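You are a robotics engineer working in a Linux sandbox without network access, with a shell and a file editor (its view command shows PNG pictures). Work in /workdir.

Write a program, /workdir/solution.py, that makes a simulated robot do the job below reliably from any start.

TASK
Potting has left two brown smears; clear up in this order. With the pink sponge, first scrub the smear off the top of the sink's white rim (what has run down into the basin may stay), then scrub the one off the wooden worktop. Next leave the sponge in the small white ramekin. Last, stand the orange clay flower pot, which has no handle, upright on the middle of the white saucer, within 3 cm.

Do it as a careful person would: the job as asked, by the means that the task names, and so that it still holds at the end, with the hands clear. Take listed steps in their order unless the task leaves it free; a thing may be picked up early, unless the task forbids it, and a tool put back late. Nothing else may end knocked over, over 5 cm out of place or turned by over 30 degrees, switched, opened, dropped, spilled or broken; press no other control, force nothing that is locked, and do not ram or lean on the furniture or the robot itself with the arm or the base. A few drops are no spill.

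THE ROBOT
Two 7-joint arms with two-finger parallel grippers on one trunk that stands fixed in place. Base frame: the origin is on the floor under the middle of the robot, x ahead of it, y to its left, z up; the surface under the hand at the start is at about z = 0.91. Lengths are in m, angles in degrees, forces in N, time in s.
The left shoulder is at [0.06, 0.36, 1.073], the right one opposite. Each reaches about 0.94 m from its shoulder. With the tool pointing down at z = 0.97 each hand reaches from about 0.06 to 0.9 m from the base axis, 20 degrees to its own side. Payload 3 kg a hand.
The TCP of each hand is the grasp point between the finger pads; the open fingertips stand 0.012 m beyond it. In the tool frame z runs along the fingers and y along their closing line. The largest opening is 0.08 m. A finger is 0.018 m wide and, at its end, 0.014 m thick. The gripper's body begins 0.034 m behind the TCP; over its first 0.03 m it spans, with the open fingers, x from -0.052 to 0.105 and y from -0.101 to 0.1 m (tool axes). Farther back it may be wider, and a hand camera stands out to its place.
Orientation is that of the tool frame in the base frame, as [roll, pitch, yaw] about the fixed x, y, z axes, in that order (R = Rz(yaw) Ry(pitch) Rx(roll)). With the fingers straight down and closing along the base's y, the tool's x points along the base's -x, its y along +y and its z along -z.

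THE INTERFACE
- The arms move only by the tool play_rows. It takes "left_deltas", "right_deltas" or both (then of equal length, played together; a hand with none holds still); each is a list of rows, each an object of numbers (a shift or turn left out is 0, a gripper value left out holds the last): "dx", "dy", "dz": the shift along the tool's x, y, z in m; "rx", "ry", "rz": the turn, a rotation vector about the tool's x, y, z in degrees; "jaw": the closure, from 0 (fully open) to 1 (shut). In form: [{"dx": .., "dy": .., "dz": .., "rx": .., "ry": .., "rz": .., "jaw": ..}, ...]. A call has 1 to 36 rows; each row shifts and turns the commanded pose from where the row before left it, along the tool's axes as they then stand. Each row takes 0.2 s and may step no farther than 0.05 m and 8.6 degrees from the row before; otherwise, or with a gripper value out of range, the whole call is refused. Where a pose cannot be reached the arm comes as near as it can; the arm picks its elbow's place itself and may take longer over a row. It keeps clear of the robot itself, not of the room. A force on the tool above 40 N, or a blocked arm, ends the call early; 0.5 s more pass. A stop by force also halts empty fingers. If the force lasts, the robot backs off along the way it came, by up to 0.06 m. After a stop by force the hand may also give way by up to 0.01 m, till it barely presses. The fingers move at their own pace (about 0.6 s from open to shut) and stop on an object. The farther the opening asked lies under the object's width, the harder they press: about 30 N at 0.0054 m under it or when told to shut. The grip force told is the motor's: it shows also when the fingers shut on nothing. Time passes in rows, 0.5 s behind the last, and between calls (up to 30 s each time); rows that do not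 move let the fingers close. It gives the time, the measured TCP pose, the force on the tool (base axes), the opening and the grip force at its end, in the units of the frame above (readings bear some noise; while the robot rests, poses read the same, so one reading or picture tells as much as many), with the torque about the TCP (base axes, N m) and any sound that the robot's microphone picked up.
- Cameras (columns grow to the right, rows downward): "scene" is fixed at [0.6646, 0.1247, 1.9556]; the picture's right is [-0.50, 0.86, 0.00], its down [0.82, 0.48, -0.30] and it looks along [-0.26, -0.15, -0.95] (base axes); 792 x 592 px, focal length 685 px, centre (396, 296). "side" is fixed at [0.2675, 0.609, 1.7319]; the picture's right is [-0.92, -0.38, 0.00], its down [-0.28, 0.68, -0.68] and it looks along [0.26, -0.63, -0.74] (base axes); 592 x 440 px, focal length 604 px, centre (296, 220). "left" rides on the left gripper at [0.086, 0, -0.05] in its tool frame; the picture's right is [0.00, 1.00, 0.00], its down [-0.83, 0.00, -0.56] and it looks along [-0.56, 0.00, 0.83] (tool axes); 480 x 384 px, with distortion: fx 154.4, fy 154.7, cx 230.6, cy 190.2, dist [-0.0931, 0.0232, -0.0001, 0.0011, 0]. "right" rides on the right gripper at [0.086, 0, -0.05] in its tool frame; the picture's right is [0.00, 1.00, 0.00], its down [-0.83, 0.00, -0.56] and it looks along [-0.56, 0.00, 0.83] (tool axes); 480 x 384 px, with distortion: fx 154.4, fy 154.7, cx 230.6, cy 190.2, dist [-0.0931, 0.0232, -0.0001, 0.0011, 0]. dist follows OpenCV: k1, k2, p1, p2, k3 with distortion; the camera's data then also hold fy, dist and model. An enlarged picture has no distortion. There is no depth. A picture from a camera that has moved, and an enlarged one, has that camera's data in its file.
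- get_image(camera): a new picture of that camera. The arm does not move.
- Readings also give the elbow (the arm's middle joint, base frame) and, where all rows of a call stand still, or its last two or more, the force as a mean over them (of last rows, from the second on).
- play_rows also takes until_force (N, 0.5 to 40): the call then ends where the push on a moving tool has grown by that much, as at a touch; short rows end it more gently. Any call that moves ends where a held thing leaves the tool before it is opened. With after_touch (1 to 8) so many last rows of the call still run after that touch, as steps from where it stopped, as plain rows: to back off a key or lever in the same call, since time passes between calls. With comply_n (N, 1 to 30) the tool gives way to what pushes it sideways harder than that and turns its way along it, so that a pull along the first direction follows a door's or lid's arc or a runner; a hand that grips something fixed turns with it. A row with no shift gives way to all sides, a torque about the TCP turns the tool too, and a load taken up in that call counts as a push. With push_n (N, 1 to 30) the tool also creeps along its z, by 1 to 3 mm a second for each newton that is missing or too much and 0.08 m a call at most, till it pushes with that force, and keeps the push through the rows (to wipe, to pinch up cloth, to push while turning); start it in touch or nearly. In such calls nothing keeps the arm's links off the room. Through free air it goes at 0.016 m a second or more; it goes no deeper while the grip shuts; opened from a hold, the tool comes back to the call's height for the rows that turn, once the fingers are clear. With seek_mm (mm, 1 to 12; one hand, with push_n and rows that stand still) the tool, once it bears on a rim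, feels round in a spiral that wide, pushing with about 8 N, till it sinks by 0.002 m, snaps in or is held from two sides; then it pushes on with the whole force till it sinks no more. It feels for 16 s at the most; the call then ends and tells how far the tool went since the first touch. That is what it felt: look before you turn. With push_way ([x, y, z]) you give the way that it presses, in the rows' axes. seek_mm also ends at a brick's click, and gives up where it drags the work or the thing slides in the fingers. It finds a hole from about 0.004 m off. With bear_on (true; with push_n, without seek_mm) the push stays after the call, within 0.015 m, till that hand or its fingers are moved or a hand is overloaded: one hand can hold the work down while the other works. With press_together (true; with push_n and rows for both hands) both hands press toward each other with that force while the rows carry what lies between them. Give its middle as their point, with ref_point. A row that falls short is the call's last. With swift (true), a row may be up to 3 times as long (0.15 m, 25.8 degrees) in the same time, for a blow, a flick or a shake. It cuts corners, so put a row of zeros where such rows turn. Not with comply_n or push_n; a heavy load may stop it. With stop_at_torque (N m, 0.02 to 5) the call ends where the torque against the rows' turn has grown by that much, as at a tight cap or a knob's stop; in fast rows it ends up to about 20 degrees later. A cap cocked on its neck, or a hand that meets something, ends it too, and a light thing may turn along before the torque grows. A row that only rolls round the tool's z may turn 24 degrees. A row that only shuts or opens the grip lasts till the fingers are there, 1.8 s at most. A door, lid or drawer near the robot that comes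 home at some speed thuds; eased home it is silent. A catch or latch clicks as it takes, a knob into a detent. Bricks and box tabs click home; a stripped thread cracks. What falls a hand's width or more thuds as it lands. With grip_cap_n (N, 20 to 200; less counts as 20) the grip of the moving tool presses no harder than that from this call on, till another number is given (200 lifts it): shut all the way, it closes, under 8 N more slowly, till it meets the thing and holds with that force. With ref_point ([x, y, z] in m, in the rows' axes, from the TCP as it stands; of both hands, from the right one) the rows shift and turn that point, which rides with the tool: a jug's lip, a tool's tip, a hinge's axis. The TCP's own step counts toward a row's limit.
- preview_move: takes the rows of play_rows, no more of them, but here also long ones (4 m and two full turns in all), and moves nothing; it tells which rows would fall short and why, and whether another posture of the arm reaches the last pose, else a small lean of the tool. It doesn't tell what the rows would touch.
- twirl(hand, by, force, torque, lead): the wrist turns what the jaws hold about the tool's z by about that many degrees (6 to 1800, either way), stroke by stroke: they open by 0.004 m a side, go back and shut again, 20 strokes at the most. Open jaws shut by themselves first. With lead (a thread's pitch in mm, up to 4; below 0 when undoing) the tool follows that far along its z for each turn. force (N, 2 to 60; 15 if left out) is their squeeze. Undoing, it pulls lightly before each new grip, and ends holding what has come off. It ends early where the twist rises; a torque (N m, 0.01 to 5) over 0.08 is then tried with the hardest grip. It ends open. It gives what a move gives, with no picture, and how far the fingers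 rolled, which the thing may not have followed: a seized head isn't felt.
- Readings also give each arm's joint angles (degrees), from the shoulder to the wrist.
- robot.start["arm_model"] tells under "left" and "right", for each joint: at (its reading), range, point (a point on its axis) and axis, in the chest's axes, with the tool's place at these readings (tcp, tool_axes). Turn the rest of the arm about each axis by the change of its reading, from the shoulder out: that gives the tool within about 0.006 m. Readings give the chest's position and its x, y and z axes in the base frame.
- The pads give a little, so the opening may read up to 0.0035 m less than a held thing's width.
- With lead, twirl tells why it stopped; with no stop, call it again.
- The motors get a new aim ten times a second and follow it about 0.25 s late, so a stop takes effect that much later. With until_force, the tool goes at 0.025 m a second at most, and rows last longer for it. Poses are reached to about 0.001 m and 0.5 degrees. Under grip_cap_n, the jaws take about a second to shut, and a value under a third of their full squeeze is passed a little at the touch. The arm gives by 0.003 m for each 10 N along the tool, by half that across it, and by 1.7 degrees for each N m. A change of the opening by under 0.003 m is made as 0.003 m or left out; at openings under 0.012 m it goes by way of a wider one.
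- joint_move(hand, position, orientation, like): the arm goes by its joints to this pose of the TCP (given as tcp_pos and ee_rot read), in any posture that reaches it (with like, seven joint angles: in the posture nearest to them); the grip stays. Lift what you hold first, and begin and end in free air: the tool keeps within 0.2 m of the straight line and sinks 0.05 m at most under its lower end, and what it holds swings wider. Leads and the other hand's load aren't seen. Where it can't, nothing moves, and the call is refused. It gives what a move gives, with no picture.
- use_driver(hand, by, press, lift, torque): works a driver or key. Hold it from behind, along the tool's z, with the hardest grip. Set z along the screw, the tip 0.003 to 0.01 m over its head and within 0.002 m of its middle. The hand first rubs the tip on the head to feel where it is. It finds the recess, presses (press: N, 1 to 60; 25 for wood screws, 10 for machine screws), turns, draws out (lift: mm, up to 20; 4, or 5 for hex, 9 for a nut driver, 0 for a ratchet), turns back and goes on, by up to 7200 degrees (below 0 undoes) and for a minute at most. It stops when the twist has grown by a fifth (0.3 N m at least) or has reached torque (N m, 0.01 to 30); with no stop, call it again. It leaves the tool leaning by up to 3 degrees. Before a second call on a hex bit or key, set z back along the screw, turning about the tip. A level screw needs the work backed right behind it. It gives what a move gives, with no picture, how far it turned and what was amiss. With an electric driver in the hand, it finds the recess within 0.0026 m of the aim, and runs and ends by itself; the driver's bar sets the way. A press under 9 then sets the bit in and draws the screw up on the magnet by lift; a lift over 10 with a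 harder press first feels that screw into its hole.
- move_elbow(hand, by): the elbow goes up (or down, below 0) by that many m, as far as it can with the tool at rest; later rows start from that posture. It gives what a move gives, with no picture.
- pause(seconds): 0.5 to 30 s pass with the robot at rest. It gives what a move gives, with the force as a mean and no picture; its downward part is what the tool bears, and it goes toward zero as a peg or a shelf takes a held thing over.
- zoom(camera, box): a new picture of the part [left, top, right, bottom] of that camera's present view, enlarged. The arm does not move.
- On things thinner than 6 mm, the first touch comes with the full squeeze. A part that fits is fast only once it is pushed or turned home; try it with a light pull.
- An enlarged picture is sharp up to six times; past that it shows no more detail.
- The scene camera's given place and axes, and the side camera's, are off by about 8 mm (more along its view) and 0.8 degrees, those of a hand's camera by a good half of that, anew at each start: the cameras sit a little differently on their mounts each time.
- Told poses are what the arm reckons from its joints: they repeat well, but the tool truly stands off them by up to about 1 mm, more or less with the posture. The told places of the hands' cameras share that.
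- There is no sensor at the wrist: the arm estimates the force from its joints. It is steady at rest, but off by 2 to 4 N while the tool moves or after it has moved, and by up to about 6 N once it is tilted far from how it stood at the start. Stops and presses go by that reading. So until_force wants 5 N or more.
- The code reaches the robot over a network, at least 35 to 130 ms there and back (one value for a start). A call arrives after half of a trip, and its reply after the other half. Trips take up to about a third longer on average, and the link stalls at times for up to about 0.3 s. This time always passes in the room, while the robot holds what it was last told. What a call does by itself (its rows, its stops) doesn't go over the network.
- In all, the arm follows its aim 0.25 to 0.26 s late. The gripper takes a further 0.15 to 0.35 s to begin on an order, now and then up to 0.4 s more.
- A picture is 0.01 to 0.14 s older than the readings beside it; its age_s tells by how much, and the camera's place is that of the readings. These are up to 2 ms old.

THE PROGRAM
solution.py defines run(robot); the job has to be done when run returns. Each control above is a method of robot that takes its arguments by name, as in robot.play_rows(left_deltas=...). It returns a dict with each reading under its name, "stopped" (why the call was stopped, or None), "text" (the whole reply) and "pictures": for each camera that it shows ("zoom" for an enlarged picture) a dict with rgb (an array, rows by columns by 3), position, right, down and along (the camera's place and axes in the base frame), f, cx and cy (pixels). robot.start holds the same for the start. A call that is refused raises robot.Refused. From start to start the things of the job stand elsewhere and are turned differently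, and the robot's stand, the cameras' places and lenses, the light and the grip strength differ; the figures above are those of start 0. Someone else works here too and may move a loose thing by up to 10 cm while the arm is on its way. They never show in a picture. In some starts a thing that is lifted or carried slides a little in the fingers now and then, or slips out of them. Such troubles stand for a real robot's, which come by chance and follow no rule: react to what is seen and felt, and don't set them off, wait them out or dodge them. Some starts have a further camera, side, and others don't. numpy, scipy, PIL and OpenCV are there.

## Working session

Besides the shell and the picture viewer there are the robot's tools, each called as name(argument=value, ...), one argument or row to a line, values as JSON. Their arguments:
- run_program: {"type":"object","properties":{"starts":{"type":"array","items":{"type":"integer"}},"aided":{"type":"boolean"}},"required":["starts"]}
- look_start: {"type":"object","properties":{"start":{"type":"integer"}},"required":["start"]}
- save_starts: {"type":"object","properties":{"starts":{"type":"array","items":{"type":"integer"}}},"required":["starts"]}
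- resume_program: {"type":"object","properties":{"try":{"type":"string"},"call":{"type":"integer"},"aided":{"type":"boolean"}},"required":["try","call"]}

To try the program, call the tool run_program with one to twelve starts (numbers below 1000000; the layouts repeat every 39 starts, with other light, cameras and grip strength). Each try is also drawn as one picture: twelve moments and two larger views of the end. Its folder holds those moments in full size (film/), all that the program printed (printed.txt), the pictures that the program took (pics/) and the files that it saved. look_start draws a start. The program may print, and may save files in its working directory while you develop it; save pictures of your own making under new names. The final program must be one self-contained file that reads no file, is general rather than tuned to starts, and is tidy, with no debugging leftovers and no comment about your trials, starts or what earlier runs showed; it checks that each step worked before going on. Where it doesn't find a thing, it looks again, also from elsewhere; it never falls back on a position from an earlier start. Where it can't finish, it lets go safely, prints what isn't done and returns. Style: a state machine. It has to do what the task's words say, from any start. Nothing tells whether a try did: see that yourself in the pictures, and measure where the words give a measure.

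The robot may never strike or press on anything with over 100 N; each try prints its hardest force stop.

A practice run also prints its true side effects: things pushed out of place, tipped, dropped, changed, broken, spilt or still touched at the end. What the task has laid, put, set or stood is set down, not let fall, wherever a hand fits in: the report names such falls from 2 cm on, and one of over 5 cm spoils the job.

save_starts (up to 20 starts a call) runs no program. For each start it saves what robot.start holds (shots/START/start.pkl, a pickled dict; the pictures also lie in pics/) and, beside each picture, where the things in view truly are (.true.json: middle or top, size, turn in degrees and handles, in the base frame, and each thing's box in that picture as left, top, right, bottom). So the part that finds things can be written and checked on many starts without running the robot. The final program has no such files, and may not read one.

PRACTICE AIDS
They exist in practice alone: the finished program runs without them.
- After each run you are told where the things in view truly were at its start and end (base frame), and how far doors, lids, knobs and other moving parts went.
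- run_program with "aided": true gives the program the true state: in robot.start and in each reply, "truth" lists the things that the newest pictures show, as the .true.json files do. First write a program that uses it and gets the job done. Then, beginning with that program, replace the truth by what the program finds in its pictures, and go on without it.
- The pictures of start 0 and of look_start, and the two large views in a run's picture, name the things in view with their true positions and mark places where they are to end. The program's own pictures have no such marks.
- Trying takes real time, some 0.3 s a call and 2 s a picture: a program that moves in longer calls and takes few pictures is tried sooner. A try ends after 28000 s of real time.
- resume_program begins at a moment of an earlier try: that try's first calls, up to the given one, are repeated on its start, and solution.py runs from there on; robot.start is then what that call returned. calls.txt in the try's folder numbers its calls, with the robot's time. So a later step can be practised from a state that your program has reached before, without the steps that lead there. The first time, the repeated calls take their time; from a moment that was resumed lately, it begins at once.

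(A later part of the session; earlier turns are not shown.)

```bash
cd /workdir && wc -l dev/src/* && cat dev/src/a_head.py dev/src/b_view.py dev/src/b_zcal.py
```

```text
  160 dev/src/a_head.py
   96 dev/src/b_view.py
   63 dev/src/b_zcal.py
   67 dev/src/c_round.py
   85 dev/src/d_sponge.py
  220 dev/src/e_room.py
   81 dev/src/f_arm.py
  581 dev/src/g_job.py
 1353 total
"""Scrub two smears off with the sponge, leave it in the ramekin, stand the flower pot on the saucer.

The right arm does the job and sees it through its hand camera; the left arm only moves aside.
The job itself is the state machine `Job` at the end of this file.
"""
import itertools
import re
from collections import Counter, namedtuple
from enum import Enum, auto

import cv2
import numpy as np
from scipy import ndimage
from scipy.optimize import least_squares
from scipy.spatial.transform import Rotation

# The room and the things (m).
WORKTOP = 0.91
RIM = WORKTOP + 0.02
BASIN = WORKTOP - 0.11
RIM_WIDTH = 0.03
SPONGE = np.array([0.066, 0.046, 0.025])
FLOOR_THICKNESS = 0.009  # of the saucer and of the ramekin

# A round thing is known by its colour and by the step round its lip: `edge` is the radius of that
# step, and `contrast` the mix of log red, green and blue that rises there on the way outward.
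Round = namedtuple("Round", "name radius height colour edge contrast")
SAUCER = Round("saucer", 0.070, 0.020, "white", 0.0712, (0.4, 0, -1))
POT = Round("flower pot", 0.045, 0.080, "clay", 0.040, (0, 1, 0))
RAMEKIN = Round("ramekin", 0.042, 0.045, "white", 0.0425, (0.6, 0, -1))
POT_FOOT = 0.040  # radius

# The robot (m, degrees).
SHOULDER = np.array([0.06, -0.36, 1.073])
WRIST_BEHIND_TCP = 0.207
WRIST_OFF_AXIS = 0.088
WRIST_REACH = (0.24, 0.70)  # from the shoulder
YAW_RANGE = (-110, 170)
CAMERA = np.array([0.086, 0.0, -0.05])
FULL_OPENING = 0.08
FINGERTIP = 0.012


class Setback(Exception):
    """Something went otherwise than planned; the job can go on from a fresh look."""


class NotFound(Setback):
    """Something does not show in the pictures."""

    def __str__(self):
        return f"the {self.args[0]} was not found"


# ---------------------------------------------------------------- geometry

def heading(degrees):
    """Unit vector(s) in the floor plane."""
    angle = np.radians(degrees)
    return np.stack([np.cos(angle), np.sin(angle)], -1)


def at_height(xy, z):
    xy = np.asarray(xy, float)[..., :2]
    return np.concatenate([xy, np.full(xy.shape[:-1] + (1,), z)], -1)


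def distance(a, b):
    """In the floor plane."""
    return np.linalg.norm(np.asarray(a)[..., :2] - np.asarray(b)[..., :2], axis=-1)


def pose(xy, z, yaw, lean=0.0):
    """A pose of the hand: its camera faces toward `yaw`, its wrist leans back from there by `lean`."""
    return np.array([xy[0], xy[1], z, yaw, lean], float)


def raised(hand_pose, by):
    return hand_pose + [0, 0, by, 0, 0]


def tool_axes(poses):
    angles = np.stack([poses[..., 3], 180 - poses[..., 4]], -1)
    return Rotation.from_euler("ZY", angles.reshape(-1, 2), degrees=True).as_matrix().reshape(poses.shape[:-1] + (3, 3))


def yaws_like(yaw, period):
    """The yaws within the wrist's range that differ from this one by whole periods."""
    return np.arange(YAW_RANGE[0] + (yaw - YAW_RANGE[0]) % period, YAW_RANGE[1], period)


def overreach(poses, spare=0.0):
    """By how much the poses lie outside the arm's easy reach, if that ends `spare` short."""
    way, axis = poses[..., :3] - SHOULDER, tool_axes(poses)[..., 2]
    reach = np.hypot(np.sum(way * axis, -1) - WRIST_BEHIND_TCP, np.linalg.norm(np.cross(way, axis), axis=-1) - WRIST_OFF_AXIS)
    return np.abs(reach - np.clip(reach, WRIST_REACH[0], WRIST_REACH[1] - spare))


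def corners(low, high):
    return np.array(list(itertools.product(*zip(low, high))), float)


def box_surface(low, high, spacing):
    counts = np.ceil(np.subtract(high, low) / spacing).astype(int) + 1
    points = np.array(list(itertools.product(*map(np.linspace, low, high, counts))))
    return points[np.any((points == low) | (points == high), axis=1)]


def finger_boxes(opening):
    boxes = []
    for side in (1, -1):
        for half_width, thickness, z0, z1 in ((0.009, 0.014, -0.004, FINGERTIP), (0.0105, 0.026, -0.034, -0.004)):
            y0, y1 = sorted((side * opening / 2, side * (opening / 2 + thickness)))
            boxes.append(((-half_width, y0, z0), (half_width, y1, z1)))
    return boxes


def hand_points(opening):
    """Points on the fingers, the body, the camera and the wrist, in the tool frame."""
    body = (((-0.031, -0.102, -0.07), (0.031, 0.102, -0.034)), ((-0.052, -0.02, -0.08), (-0.028, 0.02, -0.044)),
            ((0.03, -0.014, -0.081), (0.105, 0.014, -0.045)), ((-0.06, -0.06, -0.15), (0.06, 0.06, -0.12)))
    return np.concatenate([box_surface(*box, 0.016) for box in finger_boxes(opening)]
                          + [box_surface(*box, 0.03) for box in body])


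class Grid:
    """A raster over the floor plane; rows run along x, columns along y."""

    def __init__(self, low, high, cell):
        self.low, self.cell = np.array(low, float), cell
        self.x, self.y = np.meshgrid(*(np.arange(a, b, cell) for a, b in zip(low, high)), indexing="ij")
        self.xy = np.stack([self.x, self.y], -1)

    @classmethod
    def around(cls, centre, reach, cell):
        return cls(np.subtract(centre[:2], reach), np.add(centre[:2], reach), cell)

    def at(self, z):
        return at_height(self.xy, z)

    def distance(self, centre):
        return np.hypot(self.x - centre[0], self.y - centre[1])

    def index(self, xy):
        cells = np.rint((np.asarray(xy)[..., :2] - self.low) / self.cell).astype(int)
        return tuple(np.moveaxis(np.clip(cells, 0, np.array(self.x.shape) - 1), -1, 0))

    def disc(self, diameter):
        steps = np.arange(-round(diameter / 2 / self.cell), round(diameter / 2 / self.cell) + 1)
        return (np.hypot(steps, steps[:, None]) < steps[-1] + 0.45).astype(np.uint8)

    def opened(self, mask, diameter):
        """The mask without its parts that are narrower than `diameter`."""
        return cv2.morphologyEx(mask.astype(np.uint8), cv2.MORPH_OPEN, self.disc(diameter)) > 0


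def largest_patch(mask):
    labels, count = ndimage.label(mask, np.ones((3, 3)))
    return labels == 1 + np.argmax(np.bincount(labels.ravel())[1:]) if count else mask


# ---------------------------------------------------------------- pictures

class View:
    """One picture of the hand camera: its geometry and what colour each pixel has."""

    def __init__(self, picture, opening):
        self.log = np.log(cv2.GaussianBlur(np.asarray(picture["rgb"], np.float32), (0, 0), 0.6) + 8)
        self.chroma = self.log[..., :2] - self.log[..., 1:]
        self.told_position = np.array(picture["position"], float)
        self.told_axes = np.array([picture[key] for key in ("right", "down", "along")], float)
        self.focal = np.array([picture["f"], picture.get("fy", picture["f"])])
        self.centre = np.array([picture["cx"], picture["cy"]])
        self.distortion = np.array(picture.get("dist", np.zeros(5)), float)
        self.opening = opening
        self.remount(np.zeros(6))

    def remount(self, mount):
        """Apply the mount's error: a rotation vector and a shift, both in the camera's axes."""
        self.axes = Rotation.from_rotvec(mount[:3]).as_matrix() @ self.told_axes
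        self.position = self.told_position + mount[3:] @ self.told_axes

    def interpret(self, mount, wood):
        """Sort the pixels by their tint against the wood's, and mask the hand out."""
        self.remount(mount)
        self.red, self.yellow = np.moveaxis(self.chroma - wood, -1, 0)
        self.warmth = self.red - 0.55 * self.yellow
        woody = (np.abs(self.red) < 0.1) & (np.abs(self.yellow) < 0.15)
        self.light = self.log[..., 0] - np.median(self.log[..., 0][woody] if woody.any() else self.log[..., 0])
        self.colours = {
            "pink": (self.warmth > 0.4) & (self.yellow < -0.42),
            "clay": (self.warmth > 0.16) & (self.yellow > -0.34),
            "white": (self.red < -0.13) & (self.yellow < -0.2) & (self.light > -0.75),
            "wood": (np.abs(self.warmth) < 0.11) & (self.light > -0.9) & (self.yellow > -0.3),
        }
        self.open = self.beside_hand()
        return self

    def beside_hand(self):
        hand = np.zeros(self.log.shape[:2], np.uint8)
        along = np.array([-0.56, 0.0, 0.83])
        in_tool = np.array([[0.0, 1.0, 0.0], [-along[2], 0.0, along[0]], along])
        for box in finger_boxes(self.opening):
            points = self.told_position + (corners(*box) - CAMERA) @ in_tool.T @ self.told_axes
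            cv2.fillConvexPoly(hand, cv2.convexHull(self.pixels(points).astype(np.int32)), 1)
        hand[int(self.centre[1] + 0.8 * self.focal[1]):] = 1
        hand[0], hand[:, 0], hand[:, -1] = 1, 1, 1
        return cv2.dilate(hand, np.ones((9, 9), np.uint8)) == 0

    def slopes(self, points):
        """Where points lie in the ideal, undistorted picture of focal length 1."""
        seen = (points - self.position) @ self.axes.T
        return np.clip(seen[..., :2] / np.maximum(seen[..., 2:], 1e-4), -9, 9)

    def pixels(self, points):
        x, y = np.moveaxis(self.slopes(points), -1, 0)
        k1, k2, p1, p2, k3 = self.distortion
        r2 = x * x + y * y
        radial = 1 + r2 * (k1 + r2 * (k2 + r2 * k3))
        bent = np.stack([x * radial + 2 * p1 * x * y + p2 * (r2 + 2 * x * x),
                         y * radial + 2 * p2 * x * y + p1 * (r2 + 2 * y * y)], -1)
        return self.centre + self.focal * bent

    def undistort(self, pixels):
        lens = np.array([[self.focal[0], 0, self.centre[0]], [0, self.focal[1], self.centre[1]], [0, 0, 1]])
        until = (cv2.TERM_CRITERIA_COUNT, 30, 0)
        pixels = np.asarray(pixels, float).reshape(-1, 1, 2)
        return cv2.undistortPointsIter(pixels, lens, self.distortion, None, None, until)[:, 0]

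    def on_plane(self, slopes, z):
        """Where the rays with these slopes meet the level plane at height z."""
        rays = at_height(slopes, 1.0) @ self.axes
        return self.position[:2] + rays[..., :2] * (z - self.position[2]) / np.minimum(rays[..., 2:], -1e-3)

    def sample(self, points, *layers):
        """The layers' values at a 2-D array of points; 0 outside the picture."""
        where = self.pixels(points).astype(np.float32)
        return [cv2.remap(np.asarray(layer, np.float32), where, None, cv2.INTER_LINEAR) for layer in layers]

    def clear_of(self, *colours):
        """The pixels that show neither the hand nor anything of these colours."""
        hidden = np.zeros(self.open.shape, np.uint8)
        for colour in colours:
            hidden |= cv2.morphologyEx(self.colours[colour].astype(np.uint8), cv2.MORPH_OPEN, np.ones((3, 3), np.uint8))
        return self.open & (cv2.dilate(hidden, np.ones((7, 7), np.uint8)) == 0)


def wood_tint(views):
    """The commonest warm tint in these views, which is the worktop's."""
    tints = np.concatenate([view.chroma[::3, ::3].reshape(-1, 2) for view in views])
    tints = tints[(tints[:, 0] > 0.12) & (tints[:, 1] > 0.2)]
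    tint = np.median(tints, axis=0)
    for reach in (0.15, 0.1, 0.1):
        tint = np.median(tints[np.linalg.norm(tints - tint, axis=1) < reach], axis=0)
    return tint


# ---------------------------------------------------------------- the camera's mount

def grain(view, grid):
    """The worktop's grain as seen from straight above, and where the view shows it."""
    flat = view.open & ~view.colours["white"] & (view.warmth < 0.22) & (view.light > -1.3)
    seen, shade = view.sample(grid.at(WORKTOP), flat, view.log[..., 1])
    seen = cv2.erode((seen > 0.99).astype(np.float32), grid.disc(0.012))
    fine, coarse = (cv2.GaussianBlur(shade * seen, (0, 0), size) / (cv2.GaussianBlur(seen, (0, 0), size) + 1e-3)
                    for size in (0.0015 / grid.cell, 0.006 / grid.cell))
    return np.tanh((fine - coarse) / 0.03) * seen, seen


def matching_patches(first, second, grid, search):
    """Patches of grain that two views share: their place in each, and how firmly they fix it."""
    half, reach = int(0.03 / grid.cell), int(search / grid.cell)
    margin = half + reach
    for row, column in itertools.product(*(range(margin, size - margin, half) for size in grid.x.shape)):
        patch = np.s_[row - half:row + half + 1, column - half:column + half + 1]
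        if np.mean(first[1][patch] * second[1][patch]) < 0.6:
            continue
        window = second[0][row - margin:row + margin + 1, column - margin:column + margin + 1]
        likeness = cv2.matchTemplate(window, first[0][patch], cv2.TM_CCORR_NORMED)
        i, j = np.unravel_index(np.argmax(likeness), likeness.shape)
        if likeness[i, j] < 0.55 or not (0 < i < 2 * reach and 0 < j < 2 * reach):
            continue
        peak = likeness[i - 1:i + 2, j - 1:j + 2]
        twist = (peak[0, 2] + peak[2, 0] - peak[0, 0] - peak[2, 2]) / 4
        bend = np.array([[-np.diff(peak[:, 1], 2)[0], twist], [twist, -np.diff(peak[1], 2)[0]]])
        if np.linalg.eigvalsh(bend)[0] > 1e-3:
            shift = np.linalg.solve(bend, [(peak[2, 1] - peak[0, 1]) / 2, (peak[1, 2] - peak[1, 0]) / 2])
            here = grid.xy[row, column]
            yield here, here + (shift + (i - reach, j - reach)) * grid.cell, np.linalg.cholesky(bend)


def calibrate(views):
    """The mount's error that makes the worktop's grain coincide in all views."""
    grid = Grid((0.15, -0.5), (0.95, 0.15), 0.002)
    spread_of_mount = np.array([0.01] * 3 + [0.005] * 3)
    mount = np.zeros(6)
    for search, tolerance in ((0.03, 0.6), (0.008, 0.2)):
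        grains = [grain(view, grid) for view in views]
        pairs = []
        for a, b in itertools.combinations(range(len(views)), 2):
            found = list(matching_patches(grains[a], grains[b], grid, search))
            if found:
                in_a, in_b, firmness = map(np.array, zip(*found))
                pairs.append((views[a], views[a].slopes(at_height(in_a, WORKTOP)),
                              views[b], views[b].slopes(at_height(in_b, WORKTOP)), firmness))

        def misfit(guess):
            for view in views:
                view.remount(guess)
            gaps = [1000 * np.einsum("ni,nij->nj", a.on_plane(in_a, WORKTOP) - b.on_plane(in_b, WORKTOP), firmness)
                    for a, in_a, b, in_b, firmness in pairs]
            return np.concatenate([gap.ravel() for gap in gaps] + [0.3 * tolerance * guess / spread_of_mount])

        for loss in ("soft_l1", "cauchy"):
            mount = least_squares(misfit, mount, loss=loss, f_scale=tolerance, x_scale=spread_of_mount).x
    if np.sum(np.abs(misfit(mount)) < 2 * tolerance) < 300:
        raise NotFound("grain of the worktop")
    return mount
```

```bash
cd /workdir && cat dev/src/c_round.py dev/src/d_sponge.py
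```

```text
# ---------------------------------------------------------------- finding the round things

def unhidden(view, kind):
    return view.clear_of("pink") if kind.colour == "clay" else view.clear_of("pink", "clay")


def round_scores(views, kind, grid, base=WORKTOP):
    """For each cell, how much the views look as if the thing stood there (0 to 1)."""
    spokes = heading(np.arange(0, 360, 10.0))
    total, weight = 0.0, 0.0
    for view in views:
        seen, shade, colour = view.sample(grid.at(base + kind.height), unhidden(view, kind),
                                          view.log @ kind.contrast, view.colours[kind.colour])
        seen = cv2.erode(seen, np.ones((3, 3)))
        slope = np.stack(np.gradient(cv2.GaussianBlur(shade, (0, 0), 0.0015 / grid.cell), grid.cell), -1)
        slope *= (seen / np.sqrt(np.sum(slope ** 2, -1) + 12 ** 2))[..., None]
        step = cover = 0.0
        for spoke in spokes:
            outward = np.maximum(slope @ spoke, 0) ** 2
            step = step + shifted(outward, spoke * kind.edge / grid.cell)
            cover = cover + shifted(seen, spoke * kind.edge / grid.cell)
        disc = grid.disc(2 * kind.edge).astype(np.float32)
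        filled, shown = (cv2.filter2D(layer, -1, disc / disc.sum()) for layer in (colour * seen, seen))
        total = total + step * filled / np.maximum(shown, 0.03)
        weight = weight + cover
    return total / np.maximum(weight, 0.3 * len(spokes) * len(views))


def shifted(layer, cells):
    """The layer as it is that many cells farther on."""
    shift = np.float32([[1, 0, -cells[1]], [0, 1, -cells[0]]])
    return cv2.warpAffine(layer.astype(np.float32), shift, layer.shape[::-1])


def lip_points(view, kind, centre, reach, base=WORKTOP):
    """Points of the step round the lip, within `reach` of where a thing at `centre` would show it."""
    offsets = np.linspace(-reach - 0.002, reach + 0.002, 41)
    spokes = heading(np.arange(0, 360, 4.0))
    points = at_height(centre + spokes[:, None] * (kind.edge + offsets)[:, None], base + kind.height)
    seen, shade = view.sample(points, unhidden(view, kind), view.log @ kind.contrast)
    pitch = offsets[1] - offsets[0]
    step = ndimage.gaussian_filter(shade, (0.7, 0.0007 / pitch), order=(0, 1), mode=("wrap", "nearest")) / pitch
    step *= ndimage.minimum_filter1d(seen, 3, axis=1) > 0.9
    best = np.argmax(step * np.exp(-0.5 * (offsets / reach) ** 2), axis=1)
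    for _ in range(6):
        best = np.clip(best, 1, len(offsets) - 2)
        near = np.take_along_axis(step, best[:, None] + [-1, 0, 1], 1)
        best = best + np.argmax(near, axis=1) - 1
    bend = near[:, 0] - 2 * near[:, 1] + near[:, 2]
    good = (near.min(axis=1) > 0) & (near[:, 1] > 15) & (np.argmax(near, axis=1) == 1) & (bend < 0)
    radii = kind.edge + offsets[best[good]] + 0.5 * pitch * (near[good, 0] - near[good, 2]) / bend[good]
    return centre + spokes[good] * radii[:, None]


def fit_round(views, kind, centre, base=WORKTOP):
    """The middle of the lip's circle, and the share of that circle which the views bear out."""
    for reach in (0.005, 0.003):
        points = np.concatenate([lip_points(view, kind, centre, reach, base) for view in views])
        if len(points) < 12:
            return centre, 0.0
        fit = least_squares(lambda c: 1000 * (np.linalg.norm(points - c, axis=1) - kind.edge), centre,
                            loss="cauchy", f_scale=1.0, x_scale=0.001)
        centre = fit.x
    arms = (points - centre)[np.abs(fit.fun) < 2.0]
    return centre, len(set(np.degrees(np.arctan2(arms[:, 1], arms[:, 0])) // 6)) / 60


# ---------------------------------------------------------------- fitting shapes to outlines

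# `size` is the length, width and height as the sponge lies; `yaw` is the direction of its length.
Sponge = namedtuple("Sponge", "centre yaw size misfit")
# `foot` is the middle of the pot's underside; `tilt` is a level rotation vector.
Pot = namedtuple("Pot", "foot tilt misfit")
Outline = namedtuple("Outline", "view slopes extents unhidden")
AROUND = heading(np.arange(0, 360, 7.5))


def outline(view, colour):
    """The largest patch of a colour: how far it extends each way, and whether it truly ends there."""
    mask = (view.colours[colour] & view.open).astype(np.uint8)
    for operation in (cv2.MORPH_CLOSE, cv2.MORPH_OPEN):
        mask = cv2.morphologyEx(mask, operation, np.ones((3, 3), np.uint8))
    contour = max(cv2.findContours(mask, cv2.RETR_EXTERNAL, cv2.CHAIN_APPROX_NONE)[0], key=cv2.contourArea, default=None)
    if contour is None or cv2.contourArea(contour) < 40:
        return None
    pixels = contour[:, 0]
    inner = cv2.erode(view.open.astype(np.uint8), np.ones((5, 5), np.uint8))[pixels[:, 1], pixels[:, 0]] > 0
    slopes = view.undistort(pixels)
    reach = slopes @ AROUND.T
    return Outline(view, slopes, reach.max(axis=0), inner[reach.argmax(axis=0)])


def outline_gaps(outlines, points):
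    """How far (mm) the hull of the points stands out over the outlines, each way in each view."""
    return np.concatenate([((found.view.slopes(points) @ AROUND.T).max(axis=0) - found.extents)[found.unhidden]
                           * 1000 * ((points.mean(axis=0) - found.view.position) @ found.view.axes[2])
                           for found in outlines])


def sponge_points(centre, yaw, size):
    """Points whose hull is the sponge, a box with rounded edges."""
    half = size / 2 + 0.0005
    box = np.concatenate([corners(bevel - half, half - bevel) for bevel in 0.002 * (1 - np.eye(3))])
    return centre + Rotation.from_euler("z", yaw, degrees=True).apply(box)


def fit_sponge(views, floors_near):
    """The pose in which the sponge, resting on one of its faces, best fills its outline in the views."""
    outlines = [found for view in views if (found := outline(view, "pink")) and found.unhidden.mean() > 0.4]
    if not outlines:
        return None
    best = max(outlines, key=lambda found: found.unhidden.mean() * len(found.slopes))
    fits = []
    for floor, order in itertools.product((WORKTOP, RIM, WORKTOP + RAMEKIN.height, BASIN), ([0, 1, 2], [0, 2, 1], [1, 2, 0])):
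        size = SPONGE[order]
        z = floor + size[2] / 2
        start = best.view.on_plane(best.slopes, z).mean(axis=0)
        if not np.any(np.abs(floors_near(start) - floor) < 0.002):
            continue

        def gaps(guess):
            return outline_gaps(outlines, sponge_points(at_height(guess, z), guess[2], size))

        yaw = min(range(0, 180, 15), key=lambda turn: np.std(gaps([*start, turn])))
        fit = least_squares(gaps, [*start, yaw], loss="soft_l1", f_scale=0.7, x_scale=[0.001, 0.001, 1])
        fits.append(Sponge(at_height(fit.x, z), fit.x[2], size, np.mean(np.abs(fit.fun))))
    return min(fits, key=lambda fit: fit.misfit, default=None)


def pot_points(foot, tilt):
    """Points on the pot, ring by ring from its foot up."""
    rings = [at_height(AROUND[::2] * np.interp(z, (0, POT.height), (POT_FOOT, POT.radius)), z)
             for z in (0, POT.height / 2, POT.height)]
    return foot + Rotation.from_rotvec([*tilt, 0]).apply(np.concatenate(rings))


def fit_pot(view, foot, tilt):
    """The pot that best fills its outline in a close view, starting from a guess; None if it does not show."""
    found = outline(view, "clay")
    if found is None or found.unhidden.mean() < 0.4:
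        return None
    slack = np.array([0.002] * 3 + [0.04] * 2)

    def gaps(off):
        return np.concatenate([outline_gaps([found], pot_points(foot + off[:3], tilt + off[3:])), off / slack])

    off = np.zeros(5)
    for tolerance in (5.0, 0.7):
        fit = least_squares(gaps, off, loss="cauchy", f_scale=tolerance, x_scale=slack)
        off = fit.x
    return Pot(foot + off[:3], tilt + off[3:], np.median(np.abs(fit.fun[:-5])))
```

```bash
cd /workdir && cat dev/src/e_room.py dev/src/f_arm.py
```

```text
# ---------------------------------------------------------------- the room

def layers(views, points, values, usable=lambda view: view.open):
    """What each view shows at the points, stacked; NaN where it does not see them."""
    stack = []
    for view in views:
        seen, value = view.sample(points, usable(view), values(view))
        stack.append(np.where(seen > 0.99, value, np.nan))
    return np.array(stack)


def median_of(stack, least=1, upper=False):
    """The lower or upper median over the views that see a point; 0 where fewer than `least` do."""
    count = np.sum(np.isfinite(stack), axis=0)
    middle = np.take_along_axis(np.sort(stack, axis=0), np.maximum(count - 1 + upper, 0)[None] // 2, 0)[0]
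    return np.where(count >= least, middle, 0.0)


class Room:
    """The worktop, the sink on its left and all that stands there, as a map of heights."""

    LEDGE = 0.14  # the sink's back ledge, which bears the plug and the taps
    TALL = 1.6

    def __init__(self, views):
        self.grid = Grid((0.1, -0.65), (1.1, 0.6), 0.003)
        self.things = {}
        self.trace_edges(views)
        along, across = self.measure(self.grid.xy)
        self.worktop = (along > self.front) & (along < self.back) & (across < 0)
        self.built = np.where(self.worktop, WORKTOP, 0.0)
        self.built[(along > self.front - 0.03) & (across >= 0)] = RIM
        self.built[(along > self.front + 0.01) & (across > RIM_WIDTH)] = BASIN
        self.built[(along > self.back - self.LEDGE) & (across > RIM_WIDTH)] = RIM + 0.05
        self.built[(along > self.back - 1.5 * self.LEDGE) & (across > 0.2) | (along >= self.back)] = self.TALL
        self.clutter = np.zeros_like(self.built)

    def trace_edges(self, views):
        """Find the rim's outer edge, and the worktop's front and back."""
        grid = self.grid
        wood = layers(views, grid.at(WORKTOP), lambda view: view.colours["wood"] & (view.yellow > -0.17))
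        wood = largest_patch(grid.opened(median_of(wood, 2) > 0.5, 0.018))
        white = median_of(layers(views, grid.at(RIM), lambda view: view.colours["white"])) > 0.5
        plain = median_of(layers(views, grid.at(WORKTOP), lambda view: view.colours["wood"]), upper=True) > 0.5
        last_wood = np.where(largest_patch(grid.opened(plain, 0.012)), grid.y, -np.inf).max(axis=1)
        first_white = np.where(white & (grid.y > last_wood[:, None] - 0.005), grid.y, np.inf).min(axis=1)
        rows = wood.any(axis=1) & (first_white < last_wood + 0.03)
        if rows.sum() * grid.cell < 0.25:
            raise NotFound("rim of the sink")
        x, y = grid.x[rows, 0], first_white[rows]
        line = least_squares(lambda p: p[0] + p[1] * (x - x.mean()) - y, [np.median(y), 0.0],
                             loss="cauchy", f_scale=0.0015).x
        self.origin = np.array([x.mean(), line[0]])
        self.yaw = np.degrees(np.arctan(line[1]))
        self.axes = heading([self.yaw, self.yaw + 90])
        along, across = self.measure(grid.xy)
        strip = wood & (across > -0.25) & (across < -0.02)
        columns = strip.any(axis=0)
        self.front = np.percentile(np.where(strip, along, np.inf).min(axis=0)[columns], 30)
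        self.back = np.percentile(np.where(strip, along, -np.inf).max(axis=0)[columns], 70)

    def measure(self, xy):
        """How far points lie along the rim, and across it from its outer edge toward the basin."""
        return np.moveaxis((np.asarray(xy)[..., :2] - self.origin) @ self.axes.T, -1, 0)

    def place(self, along, across):
        return self.origin + np.stack(np.broadcast_arrays(along, across), -1) @ self.axes

    def base(self, kind, centre):
        """The height that a round thing at `centre` stands on."""
        on_saucer = kind is POT and SAUCER in self.things and distance(centre, self.things[SAUCER]) < SAUCER.radius
        return WORKTOP + on_saucer * FLOOR_THICKNESS

    def floors_near(self, xy):
        return np.unique(self.heights(clutter=False)[self.grid.distance(xy) < 0.02])

    def sight(self, kind, views, near=None):
        """Where the views show a round thing: still at `near`, else round it, or anywhere; None if nowhere."""
        grid, base = self.grid, WORKTOP
        if near is not None:
            grid, base = Grid.around(near, 0.18, 0.002), self.base(kind, near)
            centre, share = fit_round(views, kind, near, base)
            if share > 0.45 and distance(centre, near) < 0.004:
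                return centre
        cells = self.grid.index(grid.xy)
        possible = self.worktop[cells] & (self.clutter[cells] < WORKTOP + 0.05) & (self.measure(grid.xy)[1] < -0.02)
        for other, centre in self.things.items():
            if other is not kind and other.colour == kind.colour:
                possible &= grid.distance(centre) > other.radius + kind.radius - 0.01
        scores = round_scores(views, kind, grid, base) * possible
        best = np.unravel_index(np.argmax(scores), scores.shape)
        if scores[best] < 0.5:
            return None
        centre, share = fit_round(views, kind, grid.xy[best], self.base(kind, grid.xy[best]))
        return centre if share > 0.25 else None

    def carve(self, views, flat):
        """Map the things that are no part of the job: they reach up to where a view sees wood past them."""
        solid = self.worktop & ~flat & (self.measure(self.grid.xy)[0] < self.back - 0.015)
        for kind, centre in self.things.items():
            solid &= self.grid.distance(centre) > kind.radius + 0.015
        bare = [cv2.erode((view.colours["wood"] & view.open).astype(np.uint8), np.ones((2, 2), np.uint8)) for view in views]
        clutter = np.zeros(solid.shape, np.float32)
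        for z in np.arange(WORKTOP, WORKTOP + 0.26, 0.015):
            for view, wood in zip(views, bare):
                solid &= view.sample(self.grid.at(z), wood)[0] < 0.5
            solid = self.grid.opened(solid, 0.012)
            clutter[solid] = z + 0.015
        self.clutter = cv2.dilate(clutter, self.grid.disc(0.03))

    def heights(self, without=(), clutter=True):
        heights = np.maximum(self.built, self.clutter * clutter)
        for kind, centre in self.things.items():
            if kind not in without:
                covered = self.grid.distance(centre) < kind.radius
                heights[covered] = np.maximum(heights[covered], self.base(kind, centre) + kind.height)
        return heights.astype(np.float32)

    # ------------------------------------------------------------ smears

    def in_sight(self, view, points):
        """Whether no round thing stands between the camera and the points."""
        free = np.ones(points.shape[:-1], bool)
        for kind, centre in self.things.items():
            for share in (0.0, 0.33, 0.67, 1.0):
                rise = (WORKTOP + share * kind.height - points[..., 2:]) / (view.position[2] - points[..., 2:])
                free &= distance(points + np.maximum(rise, 0) * (view.position - points), centre) > kind.radius + 0.005
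        return free

    def stain(self, views, points):
        """How much browner than the surface at large each view shows the points; NaN where they are hidden."""
        stack = layers(views, points, lambda view: (view.red + view.yellow) / 2, lambda view: view.clear_of("pink"))
        for view, layer in zip(views, stack):
            layer[~self.in_sight(view, points)] = np.nan
        return stack

    def worktop_smear(self, views):
        """The points of the largest flat brown patch on the worktop."""
        points = self.grid.at(WORKTOP)
        brown = (median_of(self.stain(views, points), 2, upper=True) > 0.16) & self.worktop
        brown &= median_of(layers(views, points, lambda view: view.yellow - 0.55 * view.red), 2, upper=True) > 0
        brown &= self.measure(points)[1] < -0.01
        return self.grid.xy[largest_patch(self.grid.opened(brown, 0.012))]

    def worktop_rest(self, views, smear):
        """The brown points in and round a smear's place, and the share of that place which was seen."""
        grid = Grid(smear.min(axis=0) - 0.045, smear.max(axis=0) + 0.045, 0.001)
        cells = self.grid.index(grid.xy)
        along, across = self.measure(grid.xy)
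        stack = self.stain(views, grid.at(WORKTOP))
        stack[:, (along < self.front + 0.006) | (across > -0.008) | (self.clutter[cells] > 0)] = np.nan
        for layer in stack:
            if np.isfinite(layer).any():
                layer -= np.nanmedian(layer)
        seen = np.isfinite(stack).any(axis=0)[grid.index(smear)].mean()
        self.dbg = median_of(stack)
        return grid.xy[grid.opened(median_of(stack) > 0.1, 0.002)], seen

    def rim_smear(self, views, start, end, least):
        """The places along the rim where its top is browner than bare by `least`, and the share seen."""
        along = np.arange(start, end, 0.001)
        stack = self.stain(views, at_height(self.place(along[:, None], np.arange(0.004, RIM_WIDTH - 0.003, 0.001)), RIM))
        for layer in stack:
            if np.isfinite(layer).any():
                layer -= np.nanpercentile(layer, 20)
        brown = ndimage.binary_opening(median_of(stack) > least, np.ones((3, 3)))
        self.dbg = median_of(stack)
        return along[brown.any(axis=1)], np.isfinite(stack).any(axis=0).mean()

    # ------------------------------------------------------------ keeping clear

    def lowest(self, poses, body, heights, margin):
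        """For each pose, the lowest TCP height that keeps the body's points `margin` off the heights."""
        heights = cv2.dilate(heights, self.grid.disc(2 * margin))
        points = body @ np.swapaxes(tool_axes(poses), -1, -2)
        under = heights[self.grid.index(points[..., :2] + poses[..., None, :2])]
        return np.max(under - points[..., 2], axis=-1) + 0.8 * margin

    def clearance(self, poses, body, floor, without=()):
        """How far the body stays from all that is higher than `floor`, up to 24 mm; negative if it collides."""
        heights = self.heights(without)
        heights[heights < floor + 0.002] = 0
        clearance = np.full(poses.shape[:-1], -0.02)
        for margin in (0, 0.003, 0.006, 0.009, 0.012, 0.018, 0.024):
            clearance[self.lowest(poses, body, heights, margin) <= poses[..., 2]] = margin
        return clearance

    def route(self, start, goal, body, margin, stay_low, without=()):
        """Poses from above `start` to above `goal` that keep clear; with `stay_low`, rather round things than over."""
        vias = [(start[:2] + goal[:2]) / 2]
        if stay_low:
            lattice = self.grid.xy[::10, ::10][self.worktop[::10, ::10]]
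            vias += list(lattice[distance(lattice, start) + distance(lattice, goal) < distance(start, goal) + 0.14])
        count = int((distance(start, goal) + 0.002 * np.abs(goal - start)[3:].max()) / 0.012) + 4
        shares = np.linspace(0, 1, count)
        paths = np.array([np.linspace(start, goal, count)] * len(vias))
        for path, via in zip(paths, vias):
            legs = np.cumsum([0, distance(start, via) + 1e-6, distance(via, goal) + 1e-6])
            for axis in (0, 1):
                path[:, axis] = np.interp(shares * legs[-1], legs, (start[axis], via[axis], goal[axis]))
        apart = np.maximum(np.abs(shares - shares[:, None]) * (count - 1) - 1, 0) * 0.015
        for room_to_spare in (margin, margin / 2, 0.003):
            needed = self.lowest(paths, body, self.heights(without), room_to_spare)
            heights = np.maximum(paths[..., 2], np.max(needed[:, None, :] - apart, axis=-1))
            lengths = distance(paths[:, 1:], paths[:, :-1]).sum(axis=1)
            best = np.argmin(lengths + 4 * heights.max(axis=1) + 4 * heights.mean(axis=1))
            if heights[best].max() < max(1.25, start[2], goal[2]) + 0.01:
                paths[best, :, 2] = heights[best]
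                return paths[best]
        raise Setback("no free way for the hand")

    def free_spot(self, near, keep_off):
        """A bare place on the worktop near `near`, away from edges, things and the points `keep_off`."""
        bare = np.abs(self.heights() - WORKTOP) < 0.002
        bare[self.grid.index(keep_off)] = False
        space = ndimage.distance_transform_edt(bare) * self.grid.cell
        worth = np.minimum(space, 0.075) - 0.12 * self.grid.distance(near) - (self.grid.distance(SHOULDER) > 0.7)
        return self.grid.xy[np.unravel_index(np.argmax(worth), worth.shape)]


# ---------------------------------------------------------------- the arm

class Arm:
    """One arm, moved through poses given in the base frame."""

    ROWS_PER_CALL = 36
    TURN_PER_ROW = 7.5

    def __init__(self, robot, side):
        self.robot, self.side, self.reply = robot, side, robot.start

    def read(self, name):
        return np.array(self.reply[f"{self.side}_{name}"], float)

    @property
    def axes(self):
        return Rotation.from_euler("xyz", self.read("ee_rot"), degrees=True).as_matrix()

    @property
    def pose(self):
        axes, position = self.axes, self.read("tcp_pos")
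        yaw = (np.degrees(np.arctan2(-axes[0, 1], axes[1, 1])) + 150) % 360 - 150
        return pose(position, position[2], yaw, np.degrees(np.arctan2(axes[:2, 2] @ heading(yaw), -axes[2, 2])))

    @property
    def opening(self):
        return float(self.read("opening"))

    def to_base(self, points):
        return self.read("tcp_pos") + points @ self.axes.T

    def to_tool(self, points):
        return (points - self.read("tcp_pos")) @ self.axes

    @property
    def presses(self):
        """Whether the fingers press on something."""
        return self.read("grip_force") > 0.7

    def play(self, rows, **options):
        """Play the rows; returns why they were stopped, or None."""
        self.reply = self.robot.play_rows(**{f"{self.side}_deltas": rows}, **options)
        return self.reply["stopped"]

    def rows_through(self, poses):
        path = np.array([self.pose, *poses])
        axes = np.array([self.axes, *tool_axes(path[1:])])
        shifts = np.einsum("ni,nij->nj", np.diff(path[:, :3], axis=0), axes[:-1])
        turns = Rotation.from_matrix(np.swapaxes(axes[:-1], 1, 2) @ axes[1:]).as_rotvec(degrees=True)
        return [dict(zip(("dx", "dy", "dz", "rx", "ry", "rz"), row)) for row in np.hstack([shifts, turns]).tolist()]

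    def in_steps(self, waypoints, step):
        poses = [self.pose]
        for goal in waypoints:
            way = goal - poses[-1]
            count = max(np.linalg.norm(way[:3]) / step, np.linalg.norm(way[3:]) / self.TURN_PER_ROW)
            poses.extend(np.linspace(poses[-1], goal, int(count) + 2)[1:])
        return poses[1:]

    def move(self, waypoints, step, **options):
        """Go straight from waypoint to waypoint, by at most `step` in each row; returns why it stopped, or None."""
        while len(waypoints):
            poses = self.in_steps(waypoints, step * 1.001)
            played = self.ROWS_PER_CALL
            stopped = self.play(self.rows_through(poses[:played]), **options)
            if stopped:
                # Foam is told as lost whenever it gives way, though the fingers still press on it.
                row = re.search(r"row (\d+)", stopped)
                if not (row and "left the tool" in stopped and self.presses):
                    return stopped
                played = min(int(row[1]), max(len(poses) - 1, 1))
            waypoints = poses[played:]
        return None

    def set_opening(self, opening, rows=1):
        """Bring the fingers to this opening, over so many rows."""
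        closures = np.clip(1 - np.linspace(self.opening, opening, rows + 1)[1:] / FULL_OPENING, 0, 1)
        if self.play([{"jaw": float(closure)} for closure in closures] + [{}, {}]):
            self.play([{"jaw": float(closures[-1])}, {}, {}])
```

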